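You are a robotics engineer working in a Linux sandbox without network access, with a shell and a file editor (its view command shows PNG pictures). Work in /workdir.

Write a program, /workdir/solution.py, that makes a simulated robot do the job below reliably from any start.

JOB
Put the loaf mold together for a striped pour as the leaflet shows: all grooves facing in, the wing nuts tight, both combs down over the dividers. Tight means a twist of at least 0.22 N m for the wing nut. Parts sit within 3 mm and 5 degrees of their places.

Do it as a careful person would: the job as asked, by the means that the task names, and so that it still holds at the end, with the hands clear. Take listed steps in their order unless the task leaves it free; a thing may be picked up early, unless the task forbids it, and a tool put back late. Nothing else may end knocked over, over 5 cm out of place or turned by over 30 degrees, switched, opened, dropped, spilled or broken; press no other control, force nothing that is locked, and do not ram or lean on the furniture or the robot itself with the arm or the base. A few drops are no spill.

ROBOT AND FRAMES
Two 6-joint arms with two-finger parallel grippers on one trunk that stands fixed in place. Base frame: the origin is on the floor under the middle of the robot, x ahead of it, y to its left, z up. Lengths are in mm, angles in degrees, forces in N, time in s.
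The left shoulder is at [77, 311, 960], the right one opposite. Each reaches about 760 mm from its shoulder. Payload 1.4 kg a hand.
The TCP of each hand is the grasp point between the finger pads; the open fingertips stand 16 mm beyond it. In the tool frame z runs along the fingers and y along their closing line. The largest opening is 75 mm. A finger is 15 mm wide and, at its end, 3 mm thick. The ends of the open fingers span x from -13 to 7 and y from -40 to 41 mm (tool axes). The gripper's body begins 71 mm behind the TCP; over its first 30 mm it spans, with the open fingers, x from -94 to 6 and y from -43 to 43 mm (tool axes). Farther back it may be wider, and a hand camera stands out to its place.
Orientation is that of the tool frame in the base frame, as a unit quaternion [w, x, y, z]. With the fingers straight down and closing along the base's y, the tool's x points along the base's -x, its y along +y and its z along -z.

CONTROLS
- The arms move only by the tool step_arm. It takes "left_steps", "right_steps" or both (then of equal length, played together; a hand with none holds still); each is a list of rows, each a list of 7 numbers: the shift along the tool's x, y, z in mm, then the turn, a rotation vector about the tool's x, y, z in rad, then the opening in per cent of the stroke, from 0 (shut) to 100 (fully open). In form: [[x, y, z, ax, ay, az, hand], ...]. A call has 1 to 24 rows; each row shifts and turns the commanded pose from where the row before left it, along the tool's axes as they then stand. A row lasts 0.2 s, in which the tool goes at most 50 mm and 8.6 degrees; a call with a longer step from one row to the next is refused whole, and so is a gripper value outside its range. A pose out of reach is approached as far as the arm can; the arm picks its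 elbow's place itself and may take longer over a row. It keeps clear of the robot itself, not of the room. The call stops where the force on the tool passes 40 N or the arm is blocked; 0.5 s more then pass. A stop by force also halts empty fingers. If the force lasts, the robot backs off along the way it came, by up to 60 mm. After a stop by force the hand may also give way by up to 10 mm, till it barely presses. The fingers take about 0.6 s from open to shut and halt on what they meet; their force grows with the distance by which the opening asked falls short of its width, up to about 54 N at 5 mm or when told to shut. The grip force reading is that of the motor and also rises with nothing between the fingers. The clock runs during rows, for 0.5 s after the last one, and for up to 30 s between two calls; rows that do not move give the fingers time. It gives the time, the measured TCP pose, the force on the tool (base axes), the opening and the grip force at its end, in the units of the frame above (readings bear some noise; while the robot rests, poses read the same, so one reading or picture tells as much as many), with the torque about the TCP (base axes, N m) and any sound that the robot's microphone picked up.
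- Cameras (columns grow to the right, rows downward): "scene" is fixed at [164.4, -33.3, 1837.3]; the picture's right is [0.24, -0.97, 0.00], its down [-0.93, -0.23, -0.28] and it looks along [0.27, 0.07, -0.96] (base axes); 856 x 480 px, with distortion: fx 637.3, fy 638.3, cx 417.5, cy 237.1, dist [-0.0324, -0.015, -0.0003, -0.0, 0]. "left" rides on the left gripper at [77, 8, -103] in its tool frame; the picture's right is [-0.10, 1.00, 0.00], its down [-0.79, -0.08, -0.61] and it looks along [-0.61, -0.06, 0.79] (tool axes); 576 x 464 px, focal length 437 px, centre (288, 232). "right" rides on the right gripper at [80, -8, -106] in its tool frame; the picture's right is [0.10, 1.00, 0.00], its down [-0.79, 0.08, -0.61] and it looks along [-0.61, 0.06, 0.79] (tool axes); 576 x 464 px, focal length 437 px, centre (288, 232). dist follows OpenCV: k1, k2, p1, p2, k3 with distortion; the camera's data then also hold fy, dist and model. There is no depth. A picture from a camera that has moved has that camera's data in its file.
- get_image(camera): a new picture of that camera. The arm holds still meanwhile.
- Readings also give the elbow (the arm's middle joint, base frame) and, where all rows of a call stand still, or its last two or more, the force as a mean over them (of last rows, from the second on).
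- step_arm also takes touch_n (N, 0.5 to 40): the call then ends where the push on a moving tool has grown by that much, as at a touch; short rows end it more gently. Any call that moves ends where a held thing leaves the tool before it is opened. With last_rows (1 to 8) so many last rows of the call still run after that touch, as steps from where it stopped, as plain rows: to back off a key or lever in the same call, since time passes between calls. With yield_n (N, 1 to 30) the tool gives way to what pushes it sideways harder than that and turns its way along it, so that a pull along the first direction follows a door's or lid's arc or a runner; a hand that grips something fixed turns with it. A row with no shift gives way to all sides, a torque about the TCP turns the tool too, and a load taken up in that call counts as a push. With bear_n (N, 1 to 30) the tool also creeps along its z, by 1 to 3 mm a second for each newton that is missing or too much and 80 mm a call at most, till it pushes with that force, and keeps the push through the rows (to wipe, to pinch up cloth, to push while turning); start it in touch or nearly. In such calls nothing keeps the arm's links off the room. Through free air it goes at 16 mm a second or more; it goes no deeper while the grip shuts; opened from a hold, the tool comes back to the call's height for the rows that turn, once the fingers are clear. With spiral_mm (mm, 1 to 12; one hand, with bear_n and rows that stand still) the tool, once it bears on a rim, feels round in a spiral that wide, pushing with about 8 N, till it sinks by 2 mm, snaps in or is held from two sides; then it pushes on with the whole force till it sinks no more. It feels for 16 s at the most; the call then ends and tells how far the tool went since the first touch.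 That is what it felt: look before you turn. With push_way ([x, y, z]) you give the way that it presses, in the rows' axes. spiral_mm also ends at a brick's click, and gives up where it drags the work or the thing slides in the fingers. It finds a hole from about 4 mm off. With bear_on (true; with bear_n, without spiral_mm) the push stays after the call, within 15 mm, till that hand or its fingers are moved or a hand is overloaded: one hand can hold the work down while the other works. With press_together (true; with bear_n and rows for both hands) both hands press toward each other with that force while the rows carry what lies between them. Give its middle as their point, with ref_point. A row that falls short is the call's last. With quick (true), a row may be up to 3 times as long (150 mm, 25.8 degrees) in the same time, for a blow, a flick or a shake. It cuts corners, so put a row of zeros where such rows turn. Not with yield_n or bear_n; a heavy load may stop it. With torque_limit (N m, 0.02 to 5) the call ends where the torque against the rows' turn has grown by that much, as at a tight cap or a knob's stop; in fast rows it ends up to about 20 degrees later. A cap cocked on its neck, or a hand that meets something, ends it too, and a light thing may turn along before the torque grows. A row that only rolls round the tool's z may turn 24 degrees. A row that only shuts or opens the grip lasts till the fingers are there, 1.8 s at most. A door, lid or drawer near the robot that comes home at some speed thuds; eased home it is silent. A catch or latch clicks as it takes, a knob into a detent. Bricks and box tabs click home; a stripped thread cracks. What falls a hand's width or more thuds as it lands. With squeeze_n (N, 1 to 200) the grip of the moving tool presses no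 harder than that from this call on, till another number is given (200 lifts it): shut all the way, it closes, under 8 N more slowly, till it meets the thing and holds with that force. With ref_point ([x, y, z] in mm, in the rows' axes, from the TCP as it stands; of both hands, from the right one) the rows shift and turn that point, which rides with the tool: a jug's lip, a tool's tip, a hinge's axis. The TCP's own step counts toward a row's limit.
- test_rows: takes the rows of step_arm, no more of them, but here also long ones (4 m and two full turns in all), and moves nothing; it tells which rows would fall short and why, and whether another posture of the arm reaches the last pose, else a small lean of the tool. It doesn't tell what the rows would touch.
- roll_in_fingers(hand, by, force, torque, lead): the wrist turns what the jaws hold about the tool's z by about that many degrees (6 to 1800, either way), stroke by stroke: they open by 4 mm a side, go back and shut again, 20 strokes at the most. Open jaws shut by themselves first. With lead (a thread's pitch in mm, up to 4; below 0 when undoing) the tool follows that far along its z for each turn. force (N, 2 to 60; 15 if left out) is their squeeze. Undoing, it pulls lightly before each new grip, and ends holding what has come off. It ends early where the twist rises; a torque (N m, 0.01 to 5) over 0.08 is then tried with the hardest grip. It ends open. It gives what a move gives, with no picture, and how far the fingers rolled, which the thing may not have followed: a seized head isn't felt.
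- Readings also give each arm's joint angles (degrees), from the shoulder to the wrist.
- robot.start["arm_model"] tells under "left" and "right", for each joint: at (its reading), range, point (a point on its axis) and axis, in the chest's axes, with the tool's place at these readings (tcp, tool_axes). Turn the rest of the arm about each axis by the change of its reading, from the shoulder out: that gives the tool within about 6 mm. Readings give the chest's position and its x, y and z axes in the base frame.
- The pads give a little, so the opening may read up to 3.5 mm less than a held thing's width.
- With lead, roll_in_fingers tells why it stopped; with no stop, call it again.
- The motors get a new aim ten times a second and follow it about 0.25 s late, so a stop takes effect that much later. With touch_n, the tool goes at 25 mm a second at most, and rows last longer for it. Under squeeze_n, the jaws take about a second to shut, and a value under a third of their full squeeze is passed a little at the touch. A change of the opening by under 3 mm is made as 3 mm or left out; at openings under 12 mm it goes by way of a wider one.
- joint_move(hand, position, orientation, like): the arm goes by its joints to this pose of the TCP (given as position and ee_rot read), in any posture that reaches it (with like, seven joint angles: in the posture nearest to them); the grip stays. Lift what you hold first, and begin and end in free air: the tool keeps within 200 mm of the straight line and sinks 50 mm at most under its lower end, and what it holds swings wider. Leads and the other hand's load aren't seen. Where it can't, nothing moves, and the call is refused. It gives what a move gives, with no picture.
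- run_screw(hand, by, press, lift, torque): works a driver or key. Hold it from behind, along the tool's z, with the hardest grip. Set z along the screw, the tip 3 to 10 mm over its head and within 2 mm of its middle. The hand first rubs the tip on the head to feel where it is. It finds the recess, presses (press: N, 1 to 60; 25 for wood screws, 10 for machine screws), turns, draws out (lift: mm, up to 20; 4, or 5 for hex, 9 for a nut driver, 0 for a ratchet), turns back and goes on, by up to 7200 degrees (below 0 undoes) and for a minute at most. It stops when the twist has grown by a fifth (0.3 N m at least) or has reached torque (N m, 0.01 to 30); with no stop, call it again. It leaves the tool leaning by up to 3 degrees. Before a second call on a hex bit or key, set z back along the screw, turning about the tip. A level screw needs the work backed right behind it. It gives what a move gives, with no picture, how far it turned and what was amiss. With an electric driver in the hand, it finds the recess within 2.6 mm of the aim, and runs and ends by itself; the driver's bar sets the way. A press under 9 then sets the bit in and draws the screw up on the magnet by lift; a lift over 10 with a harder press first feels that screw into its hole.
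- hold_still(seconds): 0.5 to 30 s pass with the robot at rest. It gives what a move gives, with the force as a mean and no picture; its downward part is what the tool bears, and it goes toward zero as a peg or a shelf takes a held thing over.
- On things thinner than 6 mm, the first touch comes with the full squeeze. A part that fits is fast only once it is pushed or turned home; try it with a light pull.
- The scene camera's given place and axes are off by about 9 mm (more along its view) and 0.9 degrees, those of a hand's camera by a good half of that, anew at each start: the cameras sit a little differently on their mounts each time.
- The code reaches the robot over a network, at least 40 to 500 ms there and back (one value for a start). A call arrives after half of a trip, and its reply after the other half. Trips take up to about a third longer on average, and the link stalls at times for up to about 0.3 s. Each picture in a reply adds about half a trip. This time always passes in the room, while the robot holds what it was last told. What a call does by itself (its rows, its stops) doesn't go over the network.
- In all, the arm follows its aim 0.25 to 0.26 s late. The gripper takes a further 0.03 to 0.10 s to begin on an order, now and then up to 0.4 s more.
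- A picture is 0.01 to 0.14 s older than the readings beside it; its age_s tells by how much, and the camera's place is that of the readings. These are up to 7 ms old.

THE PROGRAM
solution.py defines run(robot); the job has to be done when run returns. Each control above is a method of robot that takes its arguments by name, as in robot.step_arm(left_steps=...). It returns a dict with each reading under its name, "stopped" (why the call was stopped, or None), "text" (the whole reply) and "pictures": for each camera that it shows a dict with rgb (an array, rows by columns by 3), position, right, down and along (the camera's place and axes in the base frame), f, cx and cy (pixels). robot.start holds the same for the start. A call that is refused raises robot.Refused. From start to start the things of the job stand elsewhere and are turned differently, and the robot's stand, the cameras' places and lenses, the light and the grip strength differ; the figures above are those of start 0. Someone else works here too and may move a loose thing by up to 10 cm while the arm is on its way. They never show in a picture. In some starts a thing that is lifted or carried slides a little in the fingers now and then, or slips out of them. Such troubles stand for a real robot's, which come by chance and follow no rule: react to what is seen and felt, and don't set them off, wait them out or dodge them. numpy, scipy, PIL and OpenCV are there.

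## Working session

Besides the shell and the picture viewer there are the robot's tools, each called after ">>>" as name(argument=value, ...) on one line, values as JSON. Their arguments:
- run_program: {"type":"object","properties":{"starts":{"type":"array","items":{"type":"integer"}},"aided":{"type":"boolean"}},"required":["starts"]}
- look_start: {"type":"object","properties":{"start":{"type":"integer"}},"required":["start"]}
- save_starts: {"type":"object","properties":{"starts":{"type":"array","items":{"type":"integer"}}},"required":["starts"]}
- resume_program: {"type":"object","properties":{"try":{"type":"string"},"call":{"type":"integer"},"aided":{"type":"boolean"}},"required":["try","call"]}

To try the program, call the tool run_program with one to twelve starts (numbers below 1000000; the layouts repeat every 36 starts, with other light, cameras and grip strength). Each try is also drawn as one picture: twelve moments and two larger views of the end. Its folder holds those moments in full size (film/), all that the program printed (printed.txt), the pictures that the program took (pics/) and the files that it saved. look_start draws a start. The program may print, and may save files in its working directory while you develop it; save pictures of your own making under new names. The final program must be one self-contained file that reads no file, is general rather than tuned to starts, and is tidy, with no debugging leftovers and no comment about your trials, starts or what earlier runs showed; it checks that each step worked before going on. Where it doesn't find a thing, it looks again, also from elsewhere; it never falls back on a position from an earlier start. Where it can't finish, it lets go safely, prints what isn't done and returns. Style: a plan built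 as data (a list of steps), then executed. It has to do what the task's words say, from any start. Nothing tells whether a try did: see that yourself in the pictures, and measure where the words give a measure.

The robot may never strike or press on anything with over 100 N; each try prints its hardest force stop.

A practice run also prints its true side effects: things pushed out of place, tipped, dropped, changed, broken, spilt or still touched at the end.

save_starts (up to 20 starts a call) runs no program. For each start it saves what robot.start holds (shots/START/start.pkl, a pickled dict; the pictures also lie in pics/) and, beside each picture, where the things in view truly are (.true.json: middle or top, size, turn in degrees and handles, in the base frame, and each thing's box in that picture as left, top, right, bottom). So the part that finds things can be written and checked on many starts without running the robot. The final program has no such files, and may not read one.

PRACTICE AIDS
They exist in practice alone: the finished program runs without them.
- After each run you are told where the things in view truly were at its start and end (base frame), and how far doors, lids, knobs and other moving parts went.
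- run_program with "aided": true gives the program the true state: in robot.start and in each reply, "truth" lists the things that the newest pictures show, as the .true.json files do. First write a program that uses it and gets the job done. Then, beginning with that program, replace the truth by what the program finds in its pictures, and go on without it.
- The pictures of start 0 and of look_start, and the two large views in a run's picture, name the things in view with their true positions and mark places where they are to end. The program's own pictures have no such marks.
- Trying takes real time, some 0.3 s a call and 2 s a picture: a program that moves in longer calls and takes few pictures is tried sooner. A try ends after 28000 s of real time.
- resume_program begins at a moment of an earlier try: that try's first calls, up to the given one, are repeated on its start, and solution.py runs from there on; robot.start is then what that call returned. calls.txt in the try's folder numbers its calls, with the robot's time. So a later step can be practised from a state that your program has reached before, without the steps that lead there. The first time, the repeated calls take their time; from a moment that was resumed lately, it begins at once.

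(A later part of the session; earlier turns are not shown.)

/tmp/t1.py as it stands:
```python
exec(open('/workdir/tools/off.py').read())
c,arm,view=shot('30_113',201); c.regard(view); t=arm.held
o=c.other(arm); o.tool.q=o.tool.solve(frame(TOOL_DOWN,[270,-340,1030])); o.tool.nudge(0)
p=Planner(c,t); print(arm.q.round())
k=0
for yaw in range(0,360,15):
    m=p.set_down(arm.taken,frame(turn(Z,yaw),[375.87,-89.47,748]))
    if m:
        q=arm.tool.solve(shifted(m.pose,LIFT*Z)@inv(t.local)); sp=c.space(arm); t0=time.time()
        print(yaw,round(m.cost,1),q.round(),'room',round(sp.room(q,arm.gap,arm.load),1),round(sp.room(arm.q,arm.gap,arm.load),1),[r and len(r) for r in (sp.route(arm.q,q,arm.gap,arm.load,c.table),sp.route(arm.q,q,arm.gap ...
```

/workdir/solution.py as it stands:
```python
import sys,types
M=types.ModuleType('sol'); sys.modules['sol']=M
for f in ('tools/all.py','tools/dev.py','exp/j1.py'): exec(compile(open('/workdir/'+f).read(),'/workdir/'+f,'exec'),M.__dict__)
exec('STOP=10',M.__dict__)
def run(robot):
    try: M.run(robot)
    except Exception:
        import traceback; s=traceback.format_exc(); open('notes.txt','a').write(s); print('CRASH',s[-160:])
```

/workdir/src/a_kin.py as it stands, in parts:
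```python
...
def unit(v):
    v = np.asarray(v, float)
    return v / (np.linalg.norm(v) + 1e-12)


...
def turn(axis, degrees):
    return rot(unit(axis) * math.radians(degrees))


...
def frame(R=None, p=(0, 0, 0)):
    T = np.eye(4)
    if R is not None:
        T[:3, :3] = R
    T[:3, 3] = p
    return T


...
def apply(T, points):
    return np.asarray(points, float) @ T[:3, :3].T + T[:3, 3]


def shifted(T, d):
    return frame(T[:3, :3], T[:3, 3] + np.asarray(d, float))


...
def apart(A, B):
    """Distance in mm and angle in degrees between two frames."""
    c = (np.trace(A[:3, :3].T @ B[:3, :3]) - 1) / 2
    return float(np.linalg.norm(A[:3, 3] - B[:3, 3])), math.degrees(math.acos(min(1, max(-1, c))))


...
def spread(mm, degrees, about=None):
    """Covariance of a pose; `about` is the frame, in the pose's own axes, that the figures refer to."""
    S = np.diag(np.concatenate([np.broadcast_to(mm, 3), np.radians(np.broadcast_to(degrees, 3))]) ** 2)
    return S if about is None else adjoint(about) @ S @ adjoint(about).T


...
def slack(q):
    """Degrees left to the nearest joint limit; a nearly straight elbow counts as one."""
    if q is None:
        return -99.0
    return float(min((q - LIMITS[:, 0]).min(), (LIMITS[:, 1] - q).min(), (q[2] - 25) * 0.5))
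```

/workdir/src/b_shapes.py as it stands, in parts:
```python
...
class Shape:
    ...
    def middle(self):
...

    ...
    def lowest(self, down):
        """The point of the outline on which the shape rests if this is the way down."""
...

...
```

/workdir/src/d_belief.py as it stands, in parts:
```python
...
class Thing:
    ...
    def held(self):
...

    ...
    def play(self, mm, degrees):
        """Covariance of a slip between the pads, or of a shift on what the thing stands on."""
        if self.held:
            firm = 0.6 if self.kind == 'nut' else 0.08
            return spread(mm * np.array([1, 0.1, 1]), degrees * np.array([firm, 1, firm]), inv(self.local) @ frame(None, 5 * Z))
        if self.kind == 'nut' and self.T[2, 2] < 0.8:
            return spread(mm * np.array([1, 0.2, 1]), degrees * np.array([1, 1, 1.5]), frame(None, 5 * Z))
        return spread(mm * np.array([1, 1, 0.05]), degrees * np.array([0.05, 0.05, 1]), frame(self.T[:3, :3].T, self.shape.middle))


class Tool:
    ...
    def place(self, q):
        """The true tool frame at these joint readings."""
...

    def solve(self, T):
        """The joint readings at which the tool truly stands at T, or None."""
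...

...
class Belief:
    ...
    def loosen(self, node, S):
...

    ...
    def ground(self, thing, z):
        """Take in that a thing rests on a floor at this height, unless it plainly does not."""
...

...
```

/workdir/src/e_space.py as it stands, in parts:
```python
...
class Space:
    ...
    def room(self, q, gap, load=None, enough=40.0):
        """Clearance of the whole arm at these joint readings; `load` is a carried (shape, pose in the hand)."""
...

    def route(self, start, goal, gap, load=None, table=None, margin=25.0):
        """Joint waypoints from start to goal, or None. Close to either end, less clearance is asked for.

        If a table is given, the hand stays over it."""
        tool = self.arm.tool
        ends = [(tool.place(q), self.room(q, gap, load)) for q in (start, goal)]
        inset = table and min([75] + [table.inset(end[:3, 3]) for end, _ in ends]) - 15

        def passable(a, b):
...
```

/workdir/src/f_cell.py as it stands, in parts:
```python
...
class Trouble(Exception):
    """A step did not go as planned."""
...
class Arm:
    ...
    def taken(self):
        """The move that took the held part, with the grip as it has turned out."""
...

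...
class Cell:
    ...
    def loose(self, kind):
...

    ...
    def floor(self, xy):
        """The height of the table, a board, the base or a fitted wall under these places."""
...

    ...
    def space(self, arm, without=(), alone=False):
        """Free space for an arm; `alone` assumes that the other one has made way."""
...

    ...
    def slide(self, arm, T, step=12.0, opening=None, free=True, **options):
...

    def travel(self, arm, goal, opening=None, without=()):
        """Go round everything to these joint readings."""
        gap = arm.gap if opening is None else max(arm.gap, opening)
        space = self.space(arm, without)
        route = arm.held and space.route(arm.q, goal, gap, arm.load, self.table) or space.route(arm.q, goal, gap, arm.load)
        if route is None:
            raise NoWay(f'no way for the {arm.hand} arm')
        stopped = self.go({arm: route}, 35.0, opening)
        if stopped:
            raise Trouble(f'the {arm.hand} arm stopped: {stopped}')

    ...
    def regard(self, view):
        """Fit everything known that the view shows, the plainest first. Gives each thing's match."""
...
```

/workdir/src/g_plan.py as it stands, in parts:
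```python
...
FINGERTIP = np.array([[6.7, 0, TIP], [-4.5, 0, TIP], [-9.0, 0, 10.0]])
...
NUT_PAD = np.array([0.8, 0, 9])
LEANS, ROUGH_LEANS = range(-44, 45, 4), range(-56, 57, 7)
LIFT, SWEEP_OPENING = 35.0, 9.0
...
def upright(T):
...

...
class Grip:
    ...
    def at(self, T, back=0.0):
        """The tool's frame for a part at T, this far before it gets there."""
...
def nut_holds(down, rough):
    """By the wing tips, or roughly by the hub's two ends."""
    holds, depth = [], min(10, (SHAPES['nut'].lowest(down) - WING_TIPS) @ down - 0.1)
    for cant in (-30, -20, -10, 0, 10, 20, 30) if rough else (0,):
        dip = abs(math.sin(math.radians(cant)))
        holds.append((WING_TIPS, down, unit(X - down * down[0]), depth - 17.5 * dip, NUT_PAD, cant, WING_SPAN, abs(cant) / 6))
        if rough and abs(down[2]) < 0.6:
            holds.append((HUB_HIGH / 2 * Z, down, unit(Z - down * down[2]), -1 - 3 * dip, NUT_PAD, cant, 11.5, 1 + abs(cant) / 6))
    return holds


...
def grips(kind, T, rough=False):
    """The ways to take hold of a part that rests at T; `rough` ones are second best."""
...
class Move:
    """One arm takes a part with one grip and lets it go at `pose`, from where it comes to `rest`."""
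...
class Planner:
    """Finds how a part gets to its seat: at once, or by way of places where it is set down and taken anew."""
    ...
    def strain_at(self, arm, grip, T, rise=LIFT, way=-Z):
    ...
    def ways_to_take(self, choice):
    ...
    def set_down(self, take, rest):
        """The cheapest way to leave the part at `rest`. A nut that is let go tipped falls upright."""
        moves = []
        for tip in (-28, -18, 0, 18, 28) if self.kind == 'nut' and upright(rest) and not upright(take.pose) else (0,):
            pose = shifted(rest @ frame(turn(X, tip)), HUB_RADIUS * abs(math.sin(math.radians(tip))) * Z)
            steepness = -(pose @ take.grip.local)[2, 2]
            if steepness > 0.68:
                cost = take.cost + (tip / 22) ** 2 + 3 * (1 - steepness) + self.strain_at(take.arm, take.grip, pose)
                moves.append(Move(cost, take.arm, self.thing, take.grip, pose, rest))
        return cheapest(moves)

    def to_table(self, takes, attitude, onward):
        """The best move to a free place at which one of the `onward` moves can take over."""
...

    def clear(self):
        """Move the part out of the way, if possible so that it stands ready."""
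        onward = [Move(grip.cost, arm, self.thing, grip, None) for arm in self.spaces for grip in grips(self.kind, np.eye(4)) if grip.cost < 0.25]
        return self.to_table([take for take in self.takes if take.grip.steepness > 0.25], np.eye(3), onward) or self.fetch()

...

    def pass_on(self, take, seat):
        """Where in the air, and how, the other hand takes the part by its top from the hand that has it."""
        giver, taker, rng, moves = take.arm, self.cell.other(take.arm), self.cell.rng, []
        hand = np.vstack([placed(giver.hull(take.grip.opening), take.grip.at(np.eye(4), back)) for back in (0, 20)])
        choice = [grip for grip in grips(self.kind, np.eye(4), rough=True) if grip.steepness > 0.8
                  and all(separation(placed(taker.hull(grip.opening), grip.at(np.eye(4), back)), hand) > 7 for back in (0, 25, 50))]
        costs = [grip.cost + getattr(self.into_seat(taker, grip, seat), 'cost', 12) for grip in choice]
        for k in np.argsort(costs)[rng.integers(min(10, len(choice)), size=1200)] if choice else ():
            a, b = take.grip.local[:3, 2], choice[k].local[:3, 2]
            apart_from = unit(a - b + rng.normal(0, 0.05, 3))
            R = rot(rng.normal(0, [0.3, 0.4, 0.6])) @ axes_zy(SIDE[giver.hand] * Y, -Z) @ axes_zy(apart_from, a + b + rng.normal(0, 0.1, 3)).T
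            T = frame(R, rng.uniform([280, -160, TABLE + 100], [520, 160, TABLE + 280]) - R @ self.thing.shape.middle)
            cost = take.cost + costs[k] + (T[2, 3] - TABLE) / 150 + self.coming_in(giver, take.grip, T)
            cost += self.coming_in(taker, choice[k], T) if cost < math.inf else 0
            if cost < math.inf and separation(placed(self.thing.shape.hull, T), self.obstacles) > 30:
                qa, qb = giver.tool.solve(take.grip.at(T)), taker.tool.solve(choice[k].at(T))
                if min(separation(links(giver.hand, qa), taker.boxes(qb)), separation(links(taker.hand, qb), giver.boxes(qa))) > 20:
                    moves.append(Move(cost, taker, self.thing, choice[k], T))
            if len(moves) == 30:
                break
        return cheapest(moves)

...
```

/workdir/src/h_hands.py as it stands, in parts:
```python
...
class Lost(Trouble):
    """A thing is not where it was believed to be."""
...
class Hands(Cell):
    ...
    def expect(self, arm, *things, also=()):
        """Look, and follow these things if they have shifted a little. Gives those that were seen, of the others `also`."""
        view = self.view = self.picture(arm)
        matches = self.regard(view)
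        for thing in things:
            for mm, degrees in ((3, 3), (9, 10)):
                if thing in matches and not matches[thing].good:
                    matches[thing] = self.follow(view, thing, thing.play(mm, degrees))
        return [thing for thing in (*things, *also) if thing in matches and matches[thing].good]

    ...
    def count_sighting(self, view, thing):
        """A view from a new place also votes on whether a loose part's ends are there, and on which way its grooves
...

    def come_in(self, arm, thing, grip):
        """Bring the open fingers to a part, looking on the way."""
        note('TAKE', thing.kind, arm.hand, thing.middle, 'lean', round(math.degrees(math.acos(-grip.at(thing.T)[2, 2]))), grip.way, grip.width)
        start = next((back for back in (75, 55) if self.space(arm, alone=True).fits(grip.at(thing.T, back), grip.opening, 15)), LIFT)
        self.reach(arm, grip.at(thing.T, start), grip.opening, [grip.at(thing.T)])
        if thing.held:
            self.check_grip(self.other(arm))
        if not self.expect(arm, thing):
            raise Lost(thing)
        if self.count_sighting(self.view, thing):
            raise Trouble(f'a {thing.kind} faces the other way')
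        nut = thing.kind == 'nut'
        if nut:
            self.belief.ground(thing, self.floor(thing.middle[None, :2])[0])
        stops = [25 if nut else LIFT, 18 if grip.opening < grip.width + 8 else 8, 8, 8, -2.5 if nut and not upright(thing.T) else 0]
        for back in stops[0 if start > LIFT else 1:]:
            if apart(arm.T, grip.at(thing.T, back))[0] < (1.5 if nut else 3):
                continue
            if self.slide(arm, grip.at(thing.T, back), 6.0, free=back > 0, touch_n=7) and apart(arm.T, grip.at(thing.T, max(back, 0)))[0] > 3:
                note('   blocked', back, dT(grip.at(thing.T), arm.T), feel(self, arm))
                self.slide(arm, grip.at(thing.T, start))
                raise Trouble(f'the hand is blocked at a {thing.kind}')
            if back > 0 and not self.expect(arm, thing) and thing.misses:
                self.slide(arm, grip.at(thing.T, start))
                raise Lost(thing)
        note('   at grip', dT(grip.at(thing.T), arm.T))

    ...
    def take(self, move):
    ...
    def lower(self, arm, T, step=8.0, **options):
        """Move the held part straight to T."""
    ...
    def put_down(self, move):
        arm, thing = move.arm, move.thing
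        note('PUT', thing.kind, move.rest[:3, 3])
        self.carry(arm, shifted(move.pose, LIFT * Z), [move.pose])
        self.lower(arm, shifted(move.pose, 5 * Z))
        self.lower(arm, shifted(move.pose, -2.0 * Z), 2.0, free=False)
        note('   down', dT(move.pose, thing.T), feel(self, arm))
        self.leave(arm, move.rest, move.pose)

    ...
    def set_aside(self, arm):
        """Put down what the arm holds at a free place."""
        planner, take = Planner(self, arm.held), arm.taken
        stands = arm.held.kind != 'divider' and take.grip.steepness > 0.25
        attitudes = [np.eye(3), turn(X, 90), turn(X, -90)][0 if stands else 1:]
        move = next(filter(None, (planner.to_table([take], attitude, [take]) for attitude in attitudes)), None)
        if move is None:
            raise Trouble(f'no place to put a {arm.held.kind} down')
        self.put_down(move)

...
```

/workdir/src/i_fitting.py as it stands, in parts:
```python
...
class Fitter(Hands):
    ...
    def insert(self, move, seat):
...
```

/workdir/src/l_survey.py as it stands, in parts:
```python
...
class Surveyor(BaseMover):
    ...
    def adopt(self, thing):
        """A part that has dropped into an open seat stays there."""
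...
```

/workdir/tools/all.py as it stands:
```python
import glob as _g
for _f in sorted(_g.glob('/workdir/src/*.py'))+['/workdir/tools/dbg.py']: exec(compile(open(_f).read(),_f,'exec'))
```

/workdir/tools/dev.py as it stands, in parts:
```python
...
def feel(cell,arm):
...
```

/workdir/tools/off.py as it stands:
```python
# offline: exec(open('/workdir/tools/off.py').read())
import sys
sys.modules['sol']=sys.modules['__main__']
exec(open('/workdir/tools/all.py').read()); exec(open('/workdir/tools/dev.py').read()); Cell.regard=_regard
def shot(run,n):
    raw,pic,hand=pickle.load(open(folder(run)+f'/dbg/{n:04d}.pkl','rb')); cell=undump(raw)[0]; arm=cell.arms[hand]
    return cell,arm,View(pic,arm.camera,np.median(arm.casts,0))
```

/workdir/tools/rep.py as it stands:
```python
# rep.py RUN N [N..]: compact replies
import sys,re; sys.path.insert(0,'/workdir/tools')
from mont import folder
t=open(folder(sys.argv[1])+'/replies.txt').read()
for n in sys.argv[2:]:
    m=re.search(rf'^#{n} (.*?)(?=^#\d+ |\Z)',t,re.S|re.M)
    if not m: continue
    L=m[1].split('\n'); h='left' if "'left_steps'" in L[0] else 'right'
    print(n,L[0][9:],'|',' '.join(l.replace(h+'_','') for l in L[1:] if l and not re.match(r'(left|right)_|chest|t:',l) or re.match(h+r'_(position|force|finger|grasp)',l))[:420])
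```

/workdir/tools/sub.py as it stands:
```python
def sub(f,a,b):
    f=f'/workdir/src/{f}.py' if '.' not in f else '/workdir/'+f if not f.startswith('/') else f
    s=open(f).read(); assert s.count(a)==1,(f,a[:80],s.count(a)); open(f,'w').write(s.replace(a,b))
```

```bash
cd /workdir && cat >> /tmp/t1.py <<'E'
        T=arm.tool.place(q); print(T[:3,3].round(),T[:3,2].round(2))
        for up in (0,10,20,35,70,110,160):
            qq=arm.tool.solve(shifted(T,up*Z)); print(up,round(slack(qq)),qq is not None and (round(sp.room(qq,arm.gap,arm.load),1),round(c.space(arm,alone=True).room(qq,arm.gap,arm.load),1)))
        for mg in (18,12,8): print(mg,sp.route(arm.q,q,arm.gap,arm.load,None,mg))
E
python /tmp/t1.py
```

```text
[ 34.  22. 122.  14.  91.  -3.]
300 4.6 [ 68.  64.  62.  57. 129. -80.] room 13.2 40.0 [None, None] 5.9
[374. -90. 806.] [ 0.58  0.27 -0.77]
0 18 (13.2, 13.2)
10 18 (13.3, 13.3)
20 18 (13.4, 13.4)
35 18 (16.3, 16.3)
70 16 (34.0, 34.0)
110 13 (40.0, 40.0)
160 1 (40.0, 40.0)
18 [array([ 61.06,  48.59,  84.12,  62.91,  96.52, -27.03]), array([ 67.74,  63.56,  61.67,  57.07, 128.93, -79.63])]
12 [array([ 69.11,  50.6 ,  77.29,  55.59, 128.87, -77.88]), array([ 67.68,  60.03,  60.21,  62.  , 128.93, -79.71]), array([ 67.74,  63.56,  61.67,  57.07, 128.93, -79.63])]
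8 [array([ 67.62,  57.31,  57.22,  67.65, 128.93, -79.78]), array([ 67.74,  63.56,  61.67,  57.07, 128.93, -79.63])]
```

```bash
cd /workdir && cat > /tmp/e5.py <<'E'
import sys; sys.path.insert(0,'tools')
from sub import sub
sub('e_space','def route(self, start, goal, gap, load=None, table=None, margin=25.0):','def route(self, start, goal, gap, load, table, margin):')
sub('f_cell','''        space = self.space(arm, without)
        route = arm.held and space.route(arm.q, goal, gap, arm.load, self.table) or space.route(arm.q, goal, gap, arm.load)
''','''        space, table = self.space(arm, without), self.table if arm.held else None
        route = next(filter(None, (space.route(arm.q, goal, gap, arm.load, *terms) for terms in ((table, 25), (table, 16), (None, 11)))), None)
''')
sub('h_hands','''            for mm, degrees in ((3, 3), (9, 10)):''','''            for mm, degrees in ((3, 3), (3, 15) if thing.held and thing.kind == 'nut' else (9, 10)):''')
sub('d_belief','''            firm = 0.6 if self.kind == 'nut' else 0.08
            return spread(mm * np.array([1, 0.1, 1]), degrees''','''            firm = 0.6 if self.kind == 'nut' else 0.08
            return spread(mm * np.array([1, firm, 1]), degrees''')
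sub('g_plan','''holds.append((HUB_HIGH / 2 * Z, down, unit(Z - down * down[2]), -1 - 3 * dip,''','''holds.append((5.6 * Z, down, unit(Z - down * down[2]), -1 - 3 * dip,''')
s=open('src/h_hands.py').read()
a=s.index("        if not self.expect(arm, thing):\n            raise Lost(thing)\n        if self.count_sighting"); b=s.index("        note('   at grip'")
s=s[:a]+'''        nut, seen = thing.kind == 'nut', self.recognise(arm, thing)
        stops = [25 if nut else LIFT, 18 if grip.opening < grip.width + 8 else 8, 8, 8, -2.5 if nut and not upright(thing.T) else 0]
        for back in stops:
            if apart(arm.T, grip.at(thing.T, back))[0] < (1.5 if nut else 3):
                continue
            if thing.misses or (not seen and back < 25):
                self.slide(arm, grip.at(thing.T, start))
                raise Lost(thing)
            if self.slide(arm, grip.at(thing.T, back), 6.0, free=back > 0, touch_n=7) and apart(arm.T, grip.at(thing.T, max(back, 0)))[0] > 3:
                note('   blocked', back, dT(grip.at(thing.T), arm.T), feel(self, arm))
                self.slide(arm, grip.at(thing.T, start))
                raise Trouble(f'the hand is blocked at a {thing.kind}')
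            if back > 0:
                seen = bool(self.expect(arm, thing)) or seen if seen else self.recognise(arm, thing)
'''.replace("seen = bool(self.expect(arm, thing)) or seen if seen else self.recognise(arm, thing)","if seen:\n                    self.expect(arm, thing)\n                else:\n                    seen = self.recognise(arm, thing)").replace("            if back > 0:\n                if seen:\n                    self.expect(arm, thing)\n                else:\n                    seen = self.recognise(arm, thing)","            if back > 0 and seen:\n                self.expect(arm, thing)\n            elif back > 0:\n                seen = self.recognise(arm, thing)")+s[b:]
s=s.replace('''    def come_in(self''','''    def recognise(self, arm, thing):
        """The first close look at a part that is about to be taken. True if it shows the part."""
        if not self.expect(arm, thing):
            return False
        if self.count_sighting(self.view, thing):
            raise Trouble(f'a {thing.kind} faces the other way')
        if thing.kind == 'nut':
            self.belief.ground(thing, self.floor(thing.middle[None, :2])[0])
        return True

    def come_in(self''')
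open('src/h_hands.py','w').write(s)
sub('h_hands','''        self.lower(arm, shifted(move.pose, -2.0 * Z), 2.0, free=False)
        note('   down\'''','''        self.slide(arm, shifted(move.pose, -(0.7 if thing.kind == 'nut' else 2.0) * Z) @ inv(thing.local), 2.0, free=False)
        note('   down\'''')
sub('g_plan','''            steepness = -(pose @ take.grip.local)[2, 2]
            if steepness > 0.68:
                cost = take.cost + (tip / 22) ** 2 + 3 * (1 - steepness) + self.strain_at(take.arm, take.grip, pose)
''','''            tips = apply(take.grip.at(pose), np.vstack([FINGERTIP + s * take.grip.opening / 2 * Y for s in BOTH]))
            drop, steepness = max(0, floor - tips[:, 2].min()), -take.grip.at(pose)[2, 2]
            if steepness > 0.68 and drop < 12:
                pose = shifted(pose, drop * Z)
                cost = take.cost + (tip / 22) ** 2 + 3 * (1 - steepness) + drop + self.strain_at(take.arm, take.grip, pose)
''')
sub('g_plan','''        moves = []
        for tip in (-28''','''        moves, floor = [], apply(rest, self.thing.shape.lowest(-rest[2, :3]))[2]
        for tip in (-28''')
sub('g_plan','LEANS, ROUGH_LEANS = range(-44, 45, 4), range(-56, 57, 7)','LEANS, ROUGH_LEANS = range(-52, 53, 4), range(-56, 57, 7)')
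s=open('src/g_plan.py').read()
a=s.index("    def clear(self):"); b=s.index("    def pass_on(self")
s=s[:a]+'''    def stand(self, takes):
        """Stand the part at an open place."""
        onward = [Move(grip.cost, arm, self.thing, grip, None) for arm in self.spaces for grip in grips(self.kind, np.eye(4)) if grip.cost < 0.25]
        return self.to_table([take for take in takes if take.grip.steepness > 0.25], np.eye(3), onward)

    def clear(self):
        """Move the part out of the way, if possible so that it stands ready."""
        return self.stand(self.takes) or self.fetch()

    def rough_takes(self):
        return self.ways_to_take(grips(self.kind, self.thing.T, rough=True))

    def fetch(self):
        """Bring the part, held anyhow, to an open place where it is easy to take."""
        return self.lay(self.rough_takes()[:25], np.eye(3) if upright(self.thing.T) else turn(X, math.copysign(90, self.thing.T[2, 1])))

    def lay(self, takes, attitude):
        choice = [grip for grip in grips(self.kind, frame(attitude), self.kind != 'nut') if grip.cost < 1.7 and (self.kind != 'nut' or grip.steepness > 0.5)]
        onward = [Move(grip.cost, arm, self.thing, grip, None) for arm in self.spaces for grip in choice]
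        return self.to_table(takes, attitude, sorted(onward, key=lambda move: move.cost))

'''+s[b:]
open('src/g_plan.py','w').write(s)
sub('h_hands','''        stands = arm.held.kind != 'divider' and take.grip.steepness > 0.25
        attitudes = [np.eye(3), turn(X, 90), turn(X, -90)][0 if stands else 1:]
        move = next(filter(None, (planner.to_table([take], attitude, [take]) for attitude in attitudes)), None)
        if move is None:''','''        move = (arm.held.kind != 'divider' and planner.stand([take]) or planner.lay([take], turn(X, 90)) or planner.lay([take], turn(X, -90))
                or planner.to_table([take], arm.held.T[:3, :3], [take]))
        if move is None:''')
E
python /tmp/e5.py; sed -n '/def recognise/,/def grasp/p' src/h_hands.py; cat > /tmp/t1.py <<'E'
exec(open('/workdir/tools/off.py').read())
def note(*a): pass
c,arm,view=shot('30_117',155); c.expect=lambda *a,**k:[]; c.regard(view); t=arm.held
c.put_down=lambda m:print('put',m.rest[:3,3].round(),m.rest[2,2].round(2),(m.pose-m.rest)[2,3].round(1),m.cost)
t0=time.time(); c.set_aside(arm); print(time.time()-t0)
c,arm,view=shot('30_113',201); c.regard(view)
c.put_down=lambda m:print('put',m.rest[:3,3].round(),m.rest[2,2].round(2),(m.pose-m.rest)[2,3].round(1),m.cost)
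t0=time.time(); c.set_aside(arm); print(time.time()-t0)
c,arm,view=shot('30_113',240); c.regard(view)
for t in c.loose('nut'):
    if t.T[2,2]<-.3: m=Planner(c,t).clear(); print(m.rest[2,2],m.cost,m.grip.at(t.T)[2,2])
E
python /tmp/t1.py
```

```text
    def recognise(self, arm, thing):
        """The first close look at a part that is about to be taken. True if it shows the part."""
        if not self.expect(arm, thing):
            return False
        if self.count_sighting(self.view, thing):
            raise Trouble(f'a {thing.kind} faces the other way')
        if thing.kind == 'nut':
            self.belief.ground(thing, self.floor(thing.middle[None, :2])[0])
        return True

    def come_in(self, arm, thing, grip):
        """Bring the open fingers to a part, looking on the way."""
        note('TAKE', thing.kind, arm.hand, thing.middle, 'lean', round(math.degrees(math.acos(-grip.at(thing.T)[2, 2]))), grip.way, grip.width)
        start = next((back for back in (75, 55) if self.space(arm, alone=True).fits(grip.at(thing.T, back), grip.opening, 15)), LIFT)
        self.reach(arm, grip.at(thing.T, start), grip.opening, [grip.at(thing.T)])
        if thing.held:
            self.check_grip(self.other(arm))
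        nut, seen = thing.kind == 'nut', self.recognise(arm, thing)
        stops = [25 if nut else LIFT, 18 if grip.opening < grip.width + 8 else 8, 8, 8, -2.5 if nut and not upright(thing.T) else 0]
        for back in stops:
            if apart(arm.T, grip.at(thing.T, back))[0] < (1.5 if nut else 3):
                continue
            if thing.misses or (not seen and back < 25):
                self.slide(arm, grip.at(thing.T, start))
                raise Lost(thing)
            if self.slide(arm, grip.at(thing.T, back), 6.0, free=back > 0, touch_n=7) and apart(arm.T, grip.at(thing.T, max(back, 0)))[0] > 3:
                note('   blocked', back, dT(grip.at(thing.T), arm.T), feel(self, arm))
                self.slide(arm, grip.at(thing.T, start))
                raise Trouble(f'the hand is blocked at a {thing.kind}')
            if back > 0 and seen:
                self.expect(arm, thing)
            elif back > 0:
                seen = self.recognise(arm, thing)
        note('   at grip', dT(grip.at(thing.T), arm.T))

    def grasp(self, arm, thing, grip):
put [ 354. -366.  748.] 0.0 0.0 8.299821726438568
1.406097650527954
put [377. -95. 748.] 1.0 3.5 12.090170121647954
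7.253095626831055Traceback (most recent call last):
  File "/tmp/t1.py", line 9, in <module>
    c,arm,view=shot('30_113',240); c.regard(view)
               ~~~~^^^^^^^^^^^^^^
  File "<string>", line 6, in shot
FileNotFoundError: [Errno 2] No such file or directory: '/workdir/runs/030_start113/dbg/0240.pkl'
```

```bash
cd /workdir && python tools/mk.py j1 "FROM=('30_117',88)" "STOP=2"
```

```text
(no output)
```

>>> resume_program(try="030_start117", call=88)

```text
start 117: the program ran to its end; ended at 546 s after 204 calls; force stops 1, the hardest at 40 N; side effects: none; picture: runs/031_start117/film.png
truly, at the start (base frame, mm): mold base middle [427.0, 71.0, 789.0], turned -88.0 degrees; long wall middle [373.0, 574.0, 780.0], turned 33.0 degrees; grooved end plate middle [444.0, 359.0, 783.0], turned -89.0 degrees; long wall middle [346.0, 402.0, 783.0], turned 0.0 degrees; grooved end plate middle [314.0, 357.0, 783.0], turned -89.0 degrees; divider middle [406.0, -113.0, 790.0], turned 0.0 degrees; divider middle [406.0, -153.0, 790.0], turned 0.0 degrees; divider middle [406.0, -193.0, 790.0], turned 0.0 degrees; spacer comb middle [421.0, -250.0, 767.0], turned -90.0 degrees; spacer comb middle [421.0, -295.0, 767.0], turned -90.0 degrees; wing nut middle [216.0, -364.0, 747.0], turned -169.0 degrees; wing nut middle [197.0, -148.0, 747.0], turned 80.0 degrees; wing nut middle [315.0, -248.0, 755.0], turned -172.0 degrees; wing nut middle [213.0, 7.0, 747.0], turned 124.0 degrees; mold divider board middle [381.0, -210.0, 754.0], turned -90.0 degrees; mold wall board middle [379.0, 403.0, 750.0], turned -89.0 degrees
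truly, at the end (base frame, mm): mold base middle [427.0, 71.0, 789.0], turned -88.0 degrees; long wall middle [373.0, 574.0, 780.0], turned 33.0 degrees; grooved end plate middle [444.0, 359.0, 783.0], turned -89.0 degrees; long wall middle [346.0, 402.0, 783.0], turned 0.0 degrees; grooved end plate middle [314.0, 357.0, 783.0], turned -89.0 degrees; divider middle [406.0, -113.0, 790.0], turned 0.0 degrees; divider middle [406.0, -153.0, 790.0], turned 0.0 degrees; divider middle [406.0, -193.0, 790.0], turned 0.0 degrees; spacer comb middle [421.0, -250.0, 767.0], turned -90.0 degrees; spacer comb middle [421.0, -295.0, 767.0], turned -90.0 degrees; wing nut middle [477.0, -432.0, 749.0], turned 0.0 degrees; wing nut middle [386.0, -431.0, 749.0], turned -39.0 degrees; wing nut middle [283.0, -301.0, 757.0], turned -160.0 degrees; wing nut middle [492.0, 536.0, 749.0], turned -30.0 degrees; mold wall board middle [379.0, 403.0, 750.0], turned -89.0 degrees; mold divider board middle [381.0, -210.0, 754.0], turned -90.0 degrees
```

```bash
cd /workdir; tools/m 31_117 88 210 | cut -c1-170 | grep "TAKE\|TROUBLE\|blocked\|PUT\|found"; grep -B22 "40 N\|force on the tool" runs/031_start117/replies.txt | grep "^#\|stopped" | cut -c1-250
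```

```text
[88] TAKE nut left [213.97 11.64 749.25] lean 28 [-0. -1. 0.05] 35.0
[99] PUT nut [548.79 507.28 740. ]
[101] TROUBLE lost sight of a nut
[109] found nut [484.97 547.15 749.84] 151 0.99 0.99 30 2
[111] TAKE nut right [ 321.35 -241.44 754.68] lean 21 [ 0.06 -1. -0.04] 11.5
[124] PUT nut [ 373.92 -377.43 747.65]
[132] TAKE nut right [ 375.13 -368.74 747.17] lean 32 [-0.29 -0.96 -0. ] 35.0
[145] PUT nut [ 289.86 -291.62 748. ]
[153] TAKE nut right [ 201.43 -144.21 748.75] lean 21 [ 0.01 -1. 0.1 ] 11.5
[165] PUT nut [ 457.14 -361.59 747.65]
[174] TAKE nut right [ 444.56 -366.76 743.18] lean 0 [ 0. -0.87 0.49] 11.5
[185] PUT nut [ 349.31 -371.28 747.65]
[193] TAKE nut right [ 340.95 -372.57 747.11] lean 21 [-0.42 -0.91 -0.04] 11.5
[204] PUT nut [ 423.64 -365.84 747.65]
stopped in row 1 (right hand): the force on the tool passed its limit at 40 N (the readings are from after the stop); the commanded pose is now the measured one
#203 step_arm {'right_steps': 6}
#205 step_arm {'right_steps': 6}
#207 step_arm {'right_steps': 4}
#208 step_arm {'right_steps': 3}
#209 step_arm {'right_steps': 1}
#211 step_arm {'right_steps': 5}
#213 step_arm {'right_steps': 2}
#215 step_arm {'right_steps': 9, 'touch_n': 7}
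#217 step_arm {'right_steps': 3, 'touch_n': 7}
#219 step_arm {'right_steps': 2, 'touch_n': 7}
#222 step_arm {'right_steps': 6}
#224 step_arm {'right_steps': 3}
#226 step_arm {'right_steps': 4}
#227 step_arm {'right_steps': 5}
#228 step_arm {'right_steps': 1}
#230 step_arm {'right_steps': 5}
#232 step_arm {'right_steps': 14}
#234 step_arm {'right_steps': 9, 'touch_n': 7}
#236 step_arm {'right_steps': 3, 'touch_n': 7}
#238 step_arm {'right_steps': 2, 'touch_n': 7}
#241 step_arm {'right_steps': 6}
#243 step_arm {'right_steps': 12}
#245 step_arm {'right_steps': 4}
#246 step_arm {'right_steps': 3}
#247 step_arm {'right_steps': 1}
#249 step_arm {'right_steps': 5}
#251 step_arm {'right_steps': 7}
#253 step_arm {'right_steps': 9, 'touch_n': 7}
#255 step_arm {'right_steps': 3, 'touch_n': 7}
#257 step_arm {'right_steps': 1, 'touch_n': 7}
#259 step_arm {'right_steps': 2, 'touch_n': 7}
#262 step_arm {'right_steps': 6}
#264 step_arm {'right_steps': 4}
#266 step_arm {'right_steps': 4}
#267 step_arm {'right_steps': 4}
#268 step_arm {'right_steps': 1}
#270 step_arm {'right_steps': 5}
#272 step_arm {'right_steps': 12}
#274 step_arm {'right_steps': 9, 'touch_n': 7}
#276 step_arm {'right_steps': 3, 'touch_n': 7}
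#278 step_arm {'right_steps': 1, 'touch_n': 7}
#280 step_arm {'right_steps': 2, 'touch_n': 7}
stopped in row 2 (right hand): the force on the tool changed by as much as was asked; the commanded pose now lies on the row's line, as far along as the tool got
#283 step_arm {'right_steps': 6}
#285 step_arm {'right_steps': 20}
#287 step_arm {'right_steps': 4}
#288 step_arm {'right_steps': 4}
#289 step_arm {'right_steps': 1}
#291 step_arm {'right_steps': 5}
```

```bash
cd /workdir && tools/m 31_117 165 300 | cut -c1-150 | grep -v "lifted\|votes" | head -60; n=$(awk '/^#/{k=$1} /passed its limit/{print k}' runs/031_start117/replies.txt | tr -d '#'); python tools/rep.py 31_117 $((n-1)) $n
```

```text
[165] in hand [-1.13 5.1 0.11 13.55 -0.54 1.34]
[165] PUT nut [ 457.14 -361.59 747.65]
[170] down [-0.61 2. 0.28 -0.05 -0.21 -0.34] p[ 454.3 -365.7 762.2] F[-0.1 0.3 2.8] gap 12.4 g 14.3 
[174] follow nut 0.61 False
[174] follow nut 0.88 [ 1.33 -0.01 4.88 29.61 -0.91 0.08]
[174] TAKE nut right [ 444.56 -366.76 743.18] lean 0 [ 0. -0.87 0.49] 11.5
[181] at grip [ 0.39 0.26 2.37 0.27 0.1 -0.08]
[183] shut p[ 448.9 -366. 759.7] F[-0.6 0.1 1.6] gap 13.0 g 15.0 
[185] in hand [ 1.61 -0.75 1.77 -26.06 -2.16 -1.67]
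[185] PUT nut [ 349.31 -371.28 747.65]
[189] down [-1.08 -1.44 0.4 -0.23 0.16 -0.06] p[ 345. -370.9 763. ] F[0.3 0.7 0. ] gap 13.0 g 13.9 
[193] TAKE nut right [ 340.95 -372.57 747.11] lean 21 [-0.42 -0.91 -0.04] 11.5
[200] at grip [-0.65 1.17 2.46 0.05 -0.54 -0.17]
[202] shut p[ 343.5 -369.3 762.1] F[-0.5 -0.5 -0.2] gap 10.8 g 15.6 
[204] in hand [0.89 2.55 0.17 1.24 2.77 1.57]
[204] PUT nut [ 423.64 -365.84 747.65]
[208] down [ 1.61 2.94 -0.21 0.18 -0.04 0.09] p[ 420.5 -373.6 765.9] F[ 0.7 -0.2 2.9] gap 8.4 g 38.0 
[212] TAKE nut right [ 408.51 -368.35 743.48] lean 0 [-0. -0.87 0.49] 11.5
[219] at grip [-0.75 0.1 2.56 0.04 -0.23 -0.07]
[221] shut p[ 415. -367.4 762.8] F[-0.4 -0.1 2.9] gap 8.4 g 37.0 
[223] follow nut 0.92 [ 0.06 -2.54 -3.33 -0.08 0.01 -14.56]
[223] in hand [ -1.49 -2.98 1.3 -29.15 -3.77 -14.69]
[223] PUT nut [ 340.5 -368.47 747.65]
[227] down [-1.13 -0.91 1.06 -0.2 -0.29 -0.01] p[ 333.7 -370.3 763.9] F[-2.2 0.4 3.8] gap 8.4 g 36.8 
[231] TAKE nut right [ 333.02 -375.66 747.29] lean 36 [ 0.27 -0.96 -0.01] 35.0
[238] at grip [-0.59 -0.18 0.03 0.21 -0.14 -0.23]
[240] shut p[ 329.4 -382.6 756.8] F[-0.3 -0.9 1.8] gap 33.8 g 15.1 
[242] in hand [-1.03 -0.1 0.54 -1.32 2.46 -1.01]
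[242] PUT nut [ 393.44 -430.97 740. ]
[246] down [ 1.13 0.66 0.42 -0.17 -0.16 0.07] p[ 392. -430.5 763.8] F[0.6 0.2 2. ] gap 33.8 g 14.5 
[250] TAKE nut right [ 224.73 -360.45 748.37] lean 21 [-0.05 -1. 0.04] 11.5
[259] at grip [-0.21 -0.09 2.47 -0.03 0.02 0.26]
[261] shut p[ 228.1 -364.4 761.9] F[ 0.4 -0.1 0.5] gap 11.9 g 15.3 
[263] in hand [-1.76 1.53 -0.37 0.01 3.61 2.53]
[263] PUT nut [ 331.77 -400.94 747.65]
[267] down [ 0.85 -0.03 0.5 -0.19 0.26 0.02] p[ 328.2 -396.7 764.1] F[-0.2 -1.1 0.5] gap 11.9 g 14.6 
[271] TAKE nut right [ 324.96 -393.46 747.3 ] lean 32 [-0.28 -0.96 0. ] 35.0
[280] at grip [-0.07 0.66 -0.44 -0.17 -0.02 -0.1 ]
[282] shut p[ 319.9 -386.7 757.3] F[0. 1. 0.2] gap 33.8 g 15.6 
[284] in hand [-0.06 -0.26 -0.59 -0.92 -1.1 0.67]
[284] PUT nut [ 487.5 -426.54 740. ]
[288] down [ 0.47 -0.03 -0.26 0.07 -0.11 -0.11] p[ 491.1 -427.2 763.3] F[ 0.4 -0.3 0.5] gap 33.8 g 15.6 
[292] DONE
200 {'right_steps': 2, 'touch_n': 7} | position: [336.7, -376.3, 761.5] force: [-0.1, -0.1, 0.2] finger_gap: 24.8 grasp_force: 0.1 right joints allow a turn about the tool's z of: [100.0, -150.0]
201 {'right_steps': 8, 'squeeze_n': 6} | position: [335.2, -376.0, 760.8] force: [-0.2, 0.3, 1.0] finger_gap: 12.2 grasp_force: 1.4 right joints allow a turn about the tool's z of: [100.0, -150.0] stops so far: 1, the hardest at 40 N stopped in row 1 (right hand): the force on the tool passed its limit at 40 N (the readings are from after the stop); the commanded pose is now the measured one
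```

```bash
cd /workdir && cat > /tmp/e6.py <<'E'
import sys; sys.path.insert(0,'tools')
from sub import sub
sub('h_hands','-2.5 if nut and not upright(thing.T) else 0]','-2.5 if grip.width == WING_SPAN and not upright(thing.T) else 0]')
sub('d_belief','mm * np.array([1, 0.2, 1]), degrees * np.array([1, 1, 1.5])','mm * np.array([1, 0.7, 1]), degrees * np.array([1.5, 1, 1.5])')
sub('h_hands','''        if thing.kind == 'nut':
            self.belief.ground(thing, self.floor(thing.middle[None, :2])[0])
        return True
''','''        self.ground(thing)
        return True
''')
sub('h_hands','''    def recognise(self''','''    def ground(self, thing):
        """A nut is too small for a picture to tell its distance; the floor under it does."""
        if thing.kind == 'nut' and not thing.parent:
            self.belief.ground(thing, self.floor(thing.middle[None, :2])[0])

    def recognise(self''')
sub('h_hands','''thing.play(1.5, 2))
        if not self.expect(arm, thing):
            raise Lost(thing)
''','''thing.play(1.5, 2))
        if not self.expect(arm, thing):
            raise Lost(thing)
        self.ground(thing)
''')
sub('h_hands','''else 4))
        if not self.expect(arm, thing):
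            raise Lost(thing)
''','''else 4))
        if not self.expect(arm, thing):
            raise Lost(thing)
        self.ground(thing)
''')
sub('d_belief','if abs(miss) < 5:','if abs(miss) < 4 + math.sqrt(S[0, 0]):')
sub('l_survey','''            if not thing.parent and thing.sightings >= 2:
                self.adopt(thing)''','''            if not thing.parent and thing.sightings >= 2:
                self.adopt(thing)''')
sub('l_survey','''            else:
                return
        if any(''','''            else:
                break
        for thing in self.things:
            self.ground(thing)
        if any(''')
E
python /tmp/e6.py; python tools/mk.py j1; python - <<'E'
exec(open('/workdir/tools/off.py').read())
c,arm,view=shot('31_117',174); t=min(c.all('nut'),key=lambda t:np.linalg.norm(t.middle-arm.T[:3,3])); c.belief.loosen(t,t.play(2,8)); c.picture=lambda a:view
def note(*a): print(*a)
print(c.expect(arm,t)==[t],t.middle.round(1),t.T[2].round(2)); c.ground(t); print(t.middle.round(1),t.T[2].round(2),apply(t.T,t.shape.lowest(-t.T[2,:3]))[2]); m=Planner(c,t).clear(); print(m.rest[2,2],m.grip.width,m.cost)
E
```

```text
True [ 441.9 -366.7  748.1] [  0.36   0.93  -0.05 748.54]
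[ 441.9 -366.7  748. ] [  0.36   0.93  -0.05 748.48] 740.0423777778104
1.0 35.0 14.702729360592201
```

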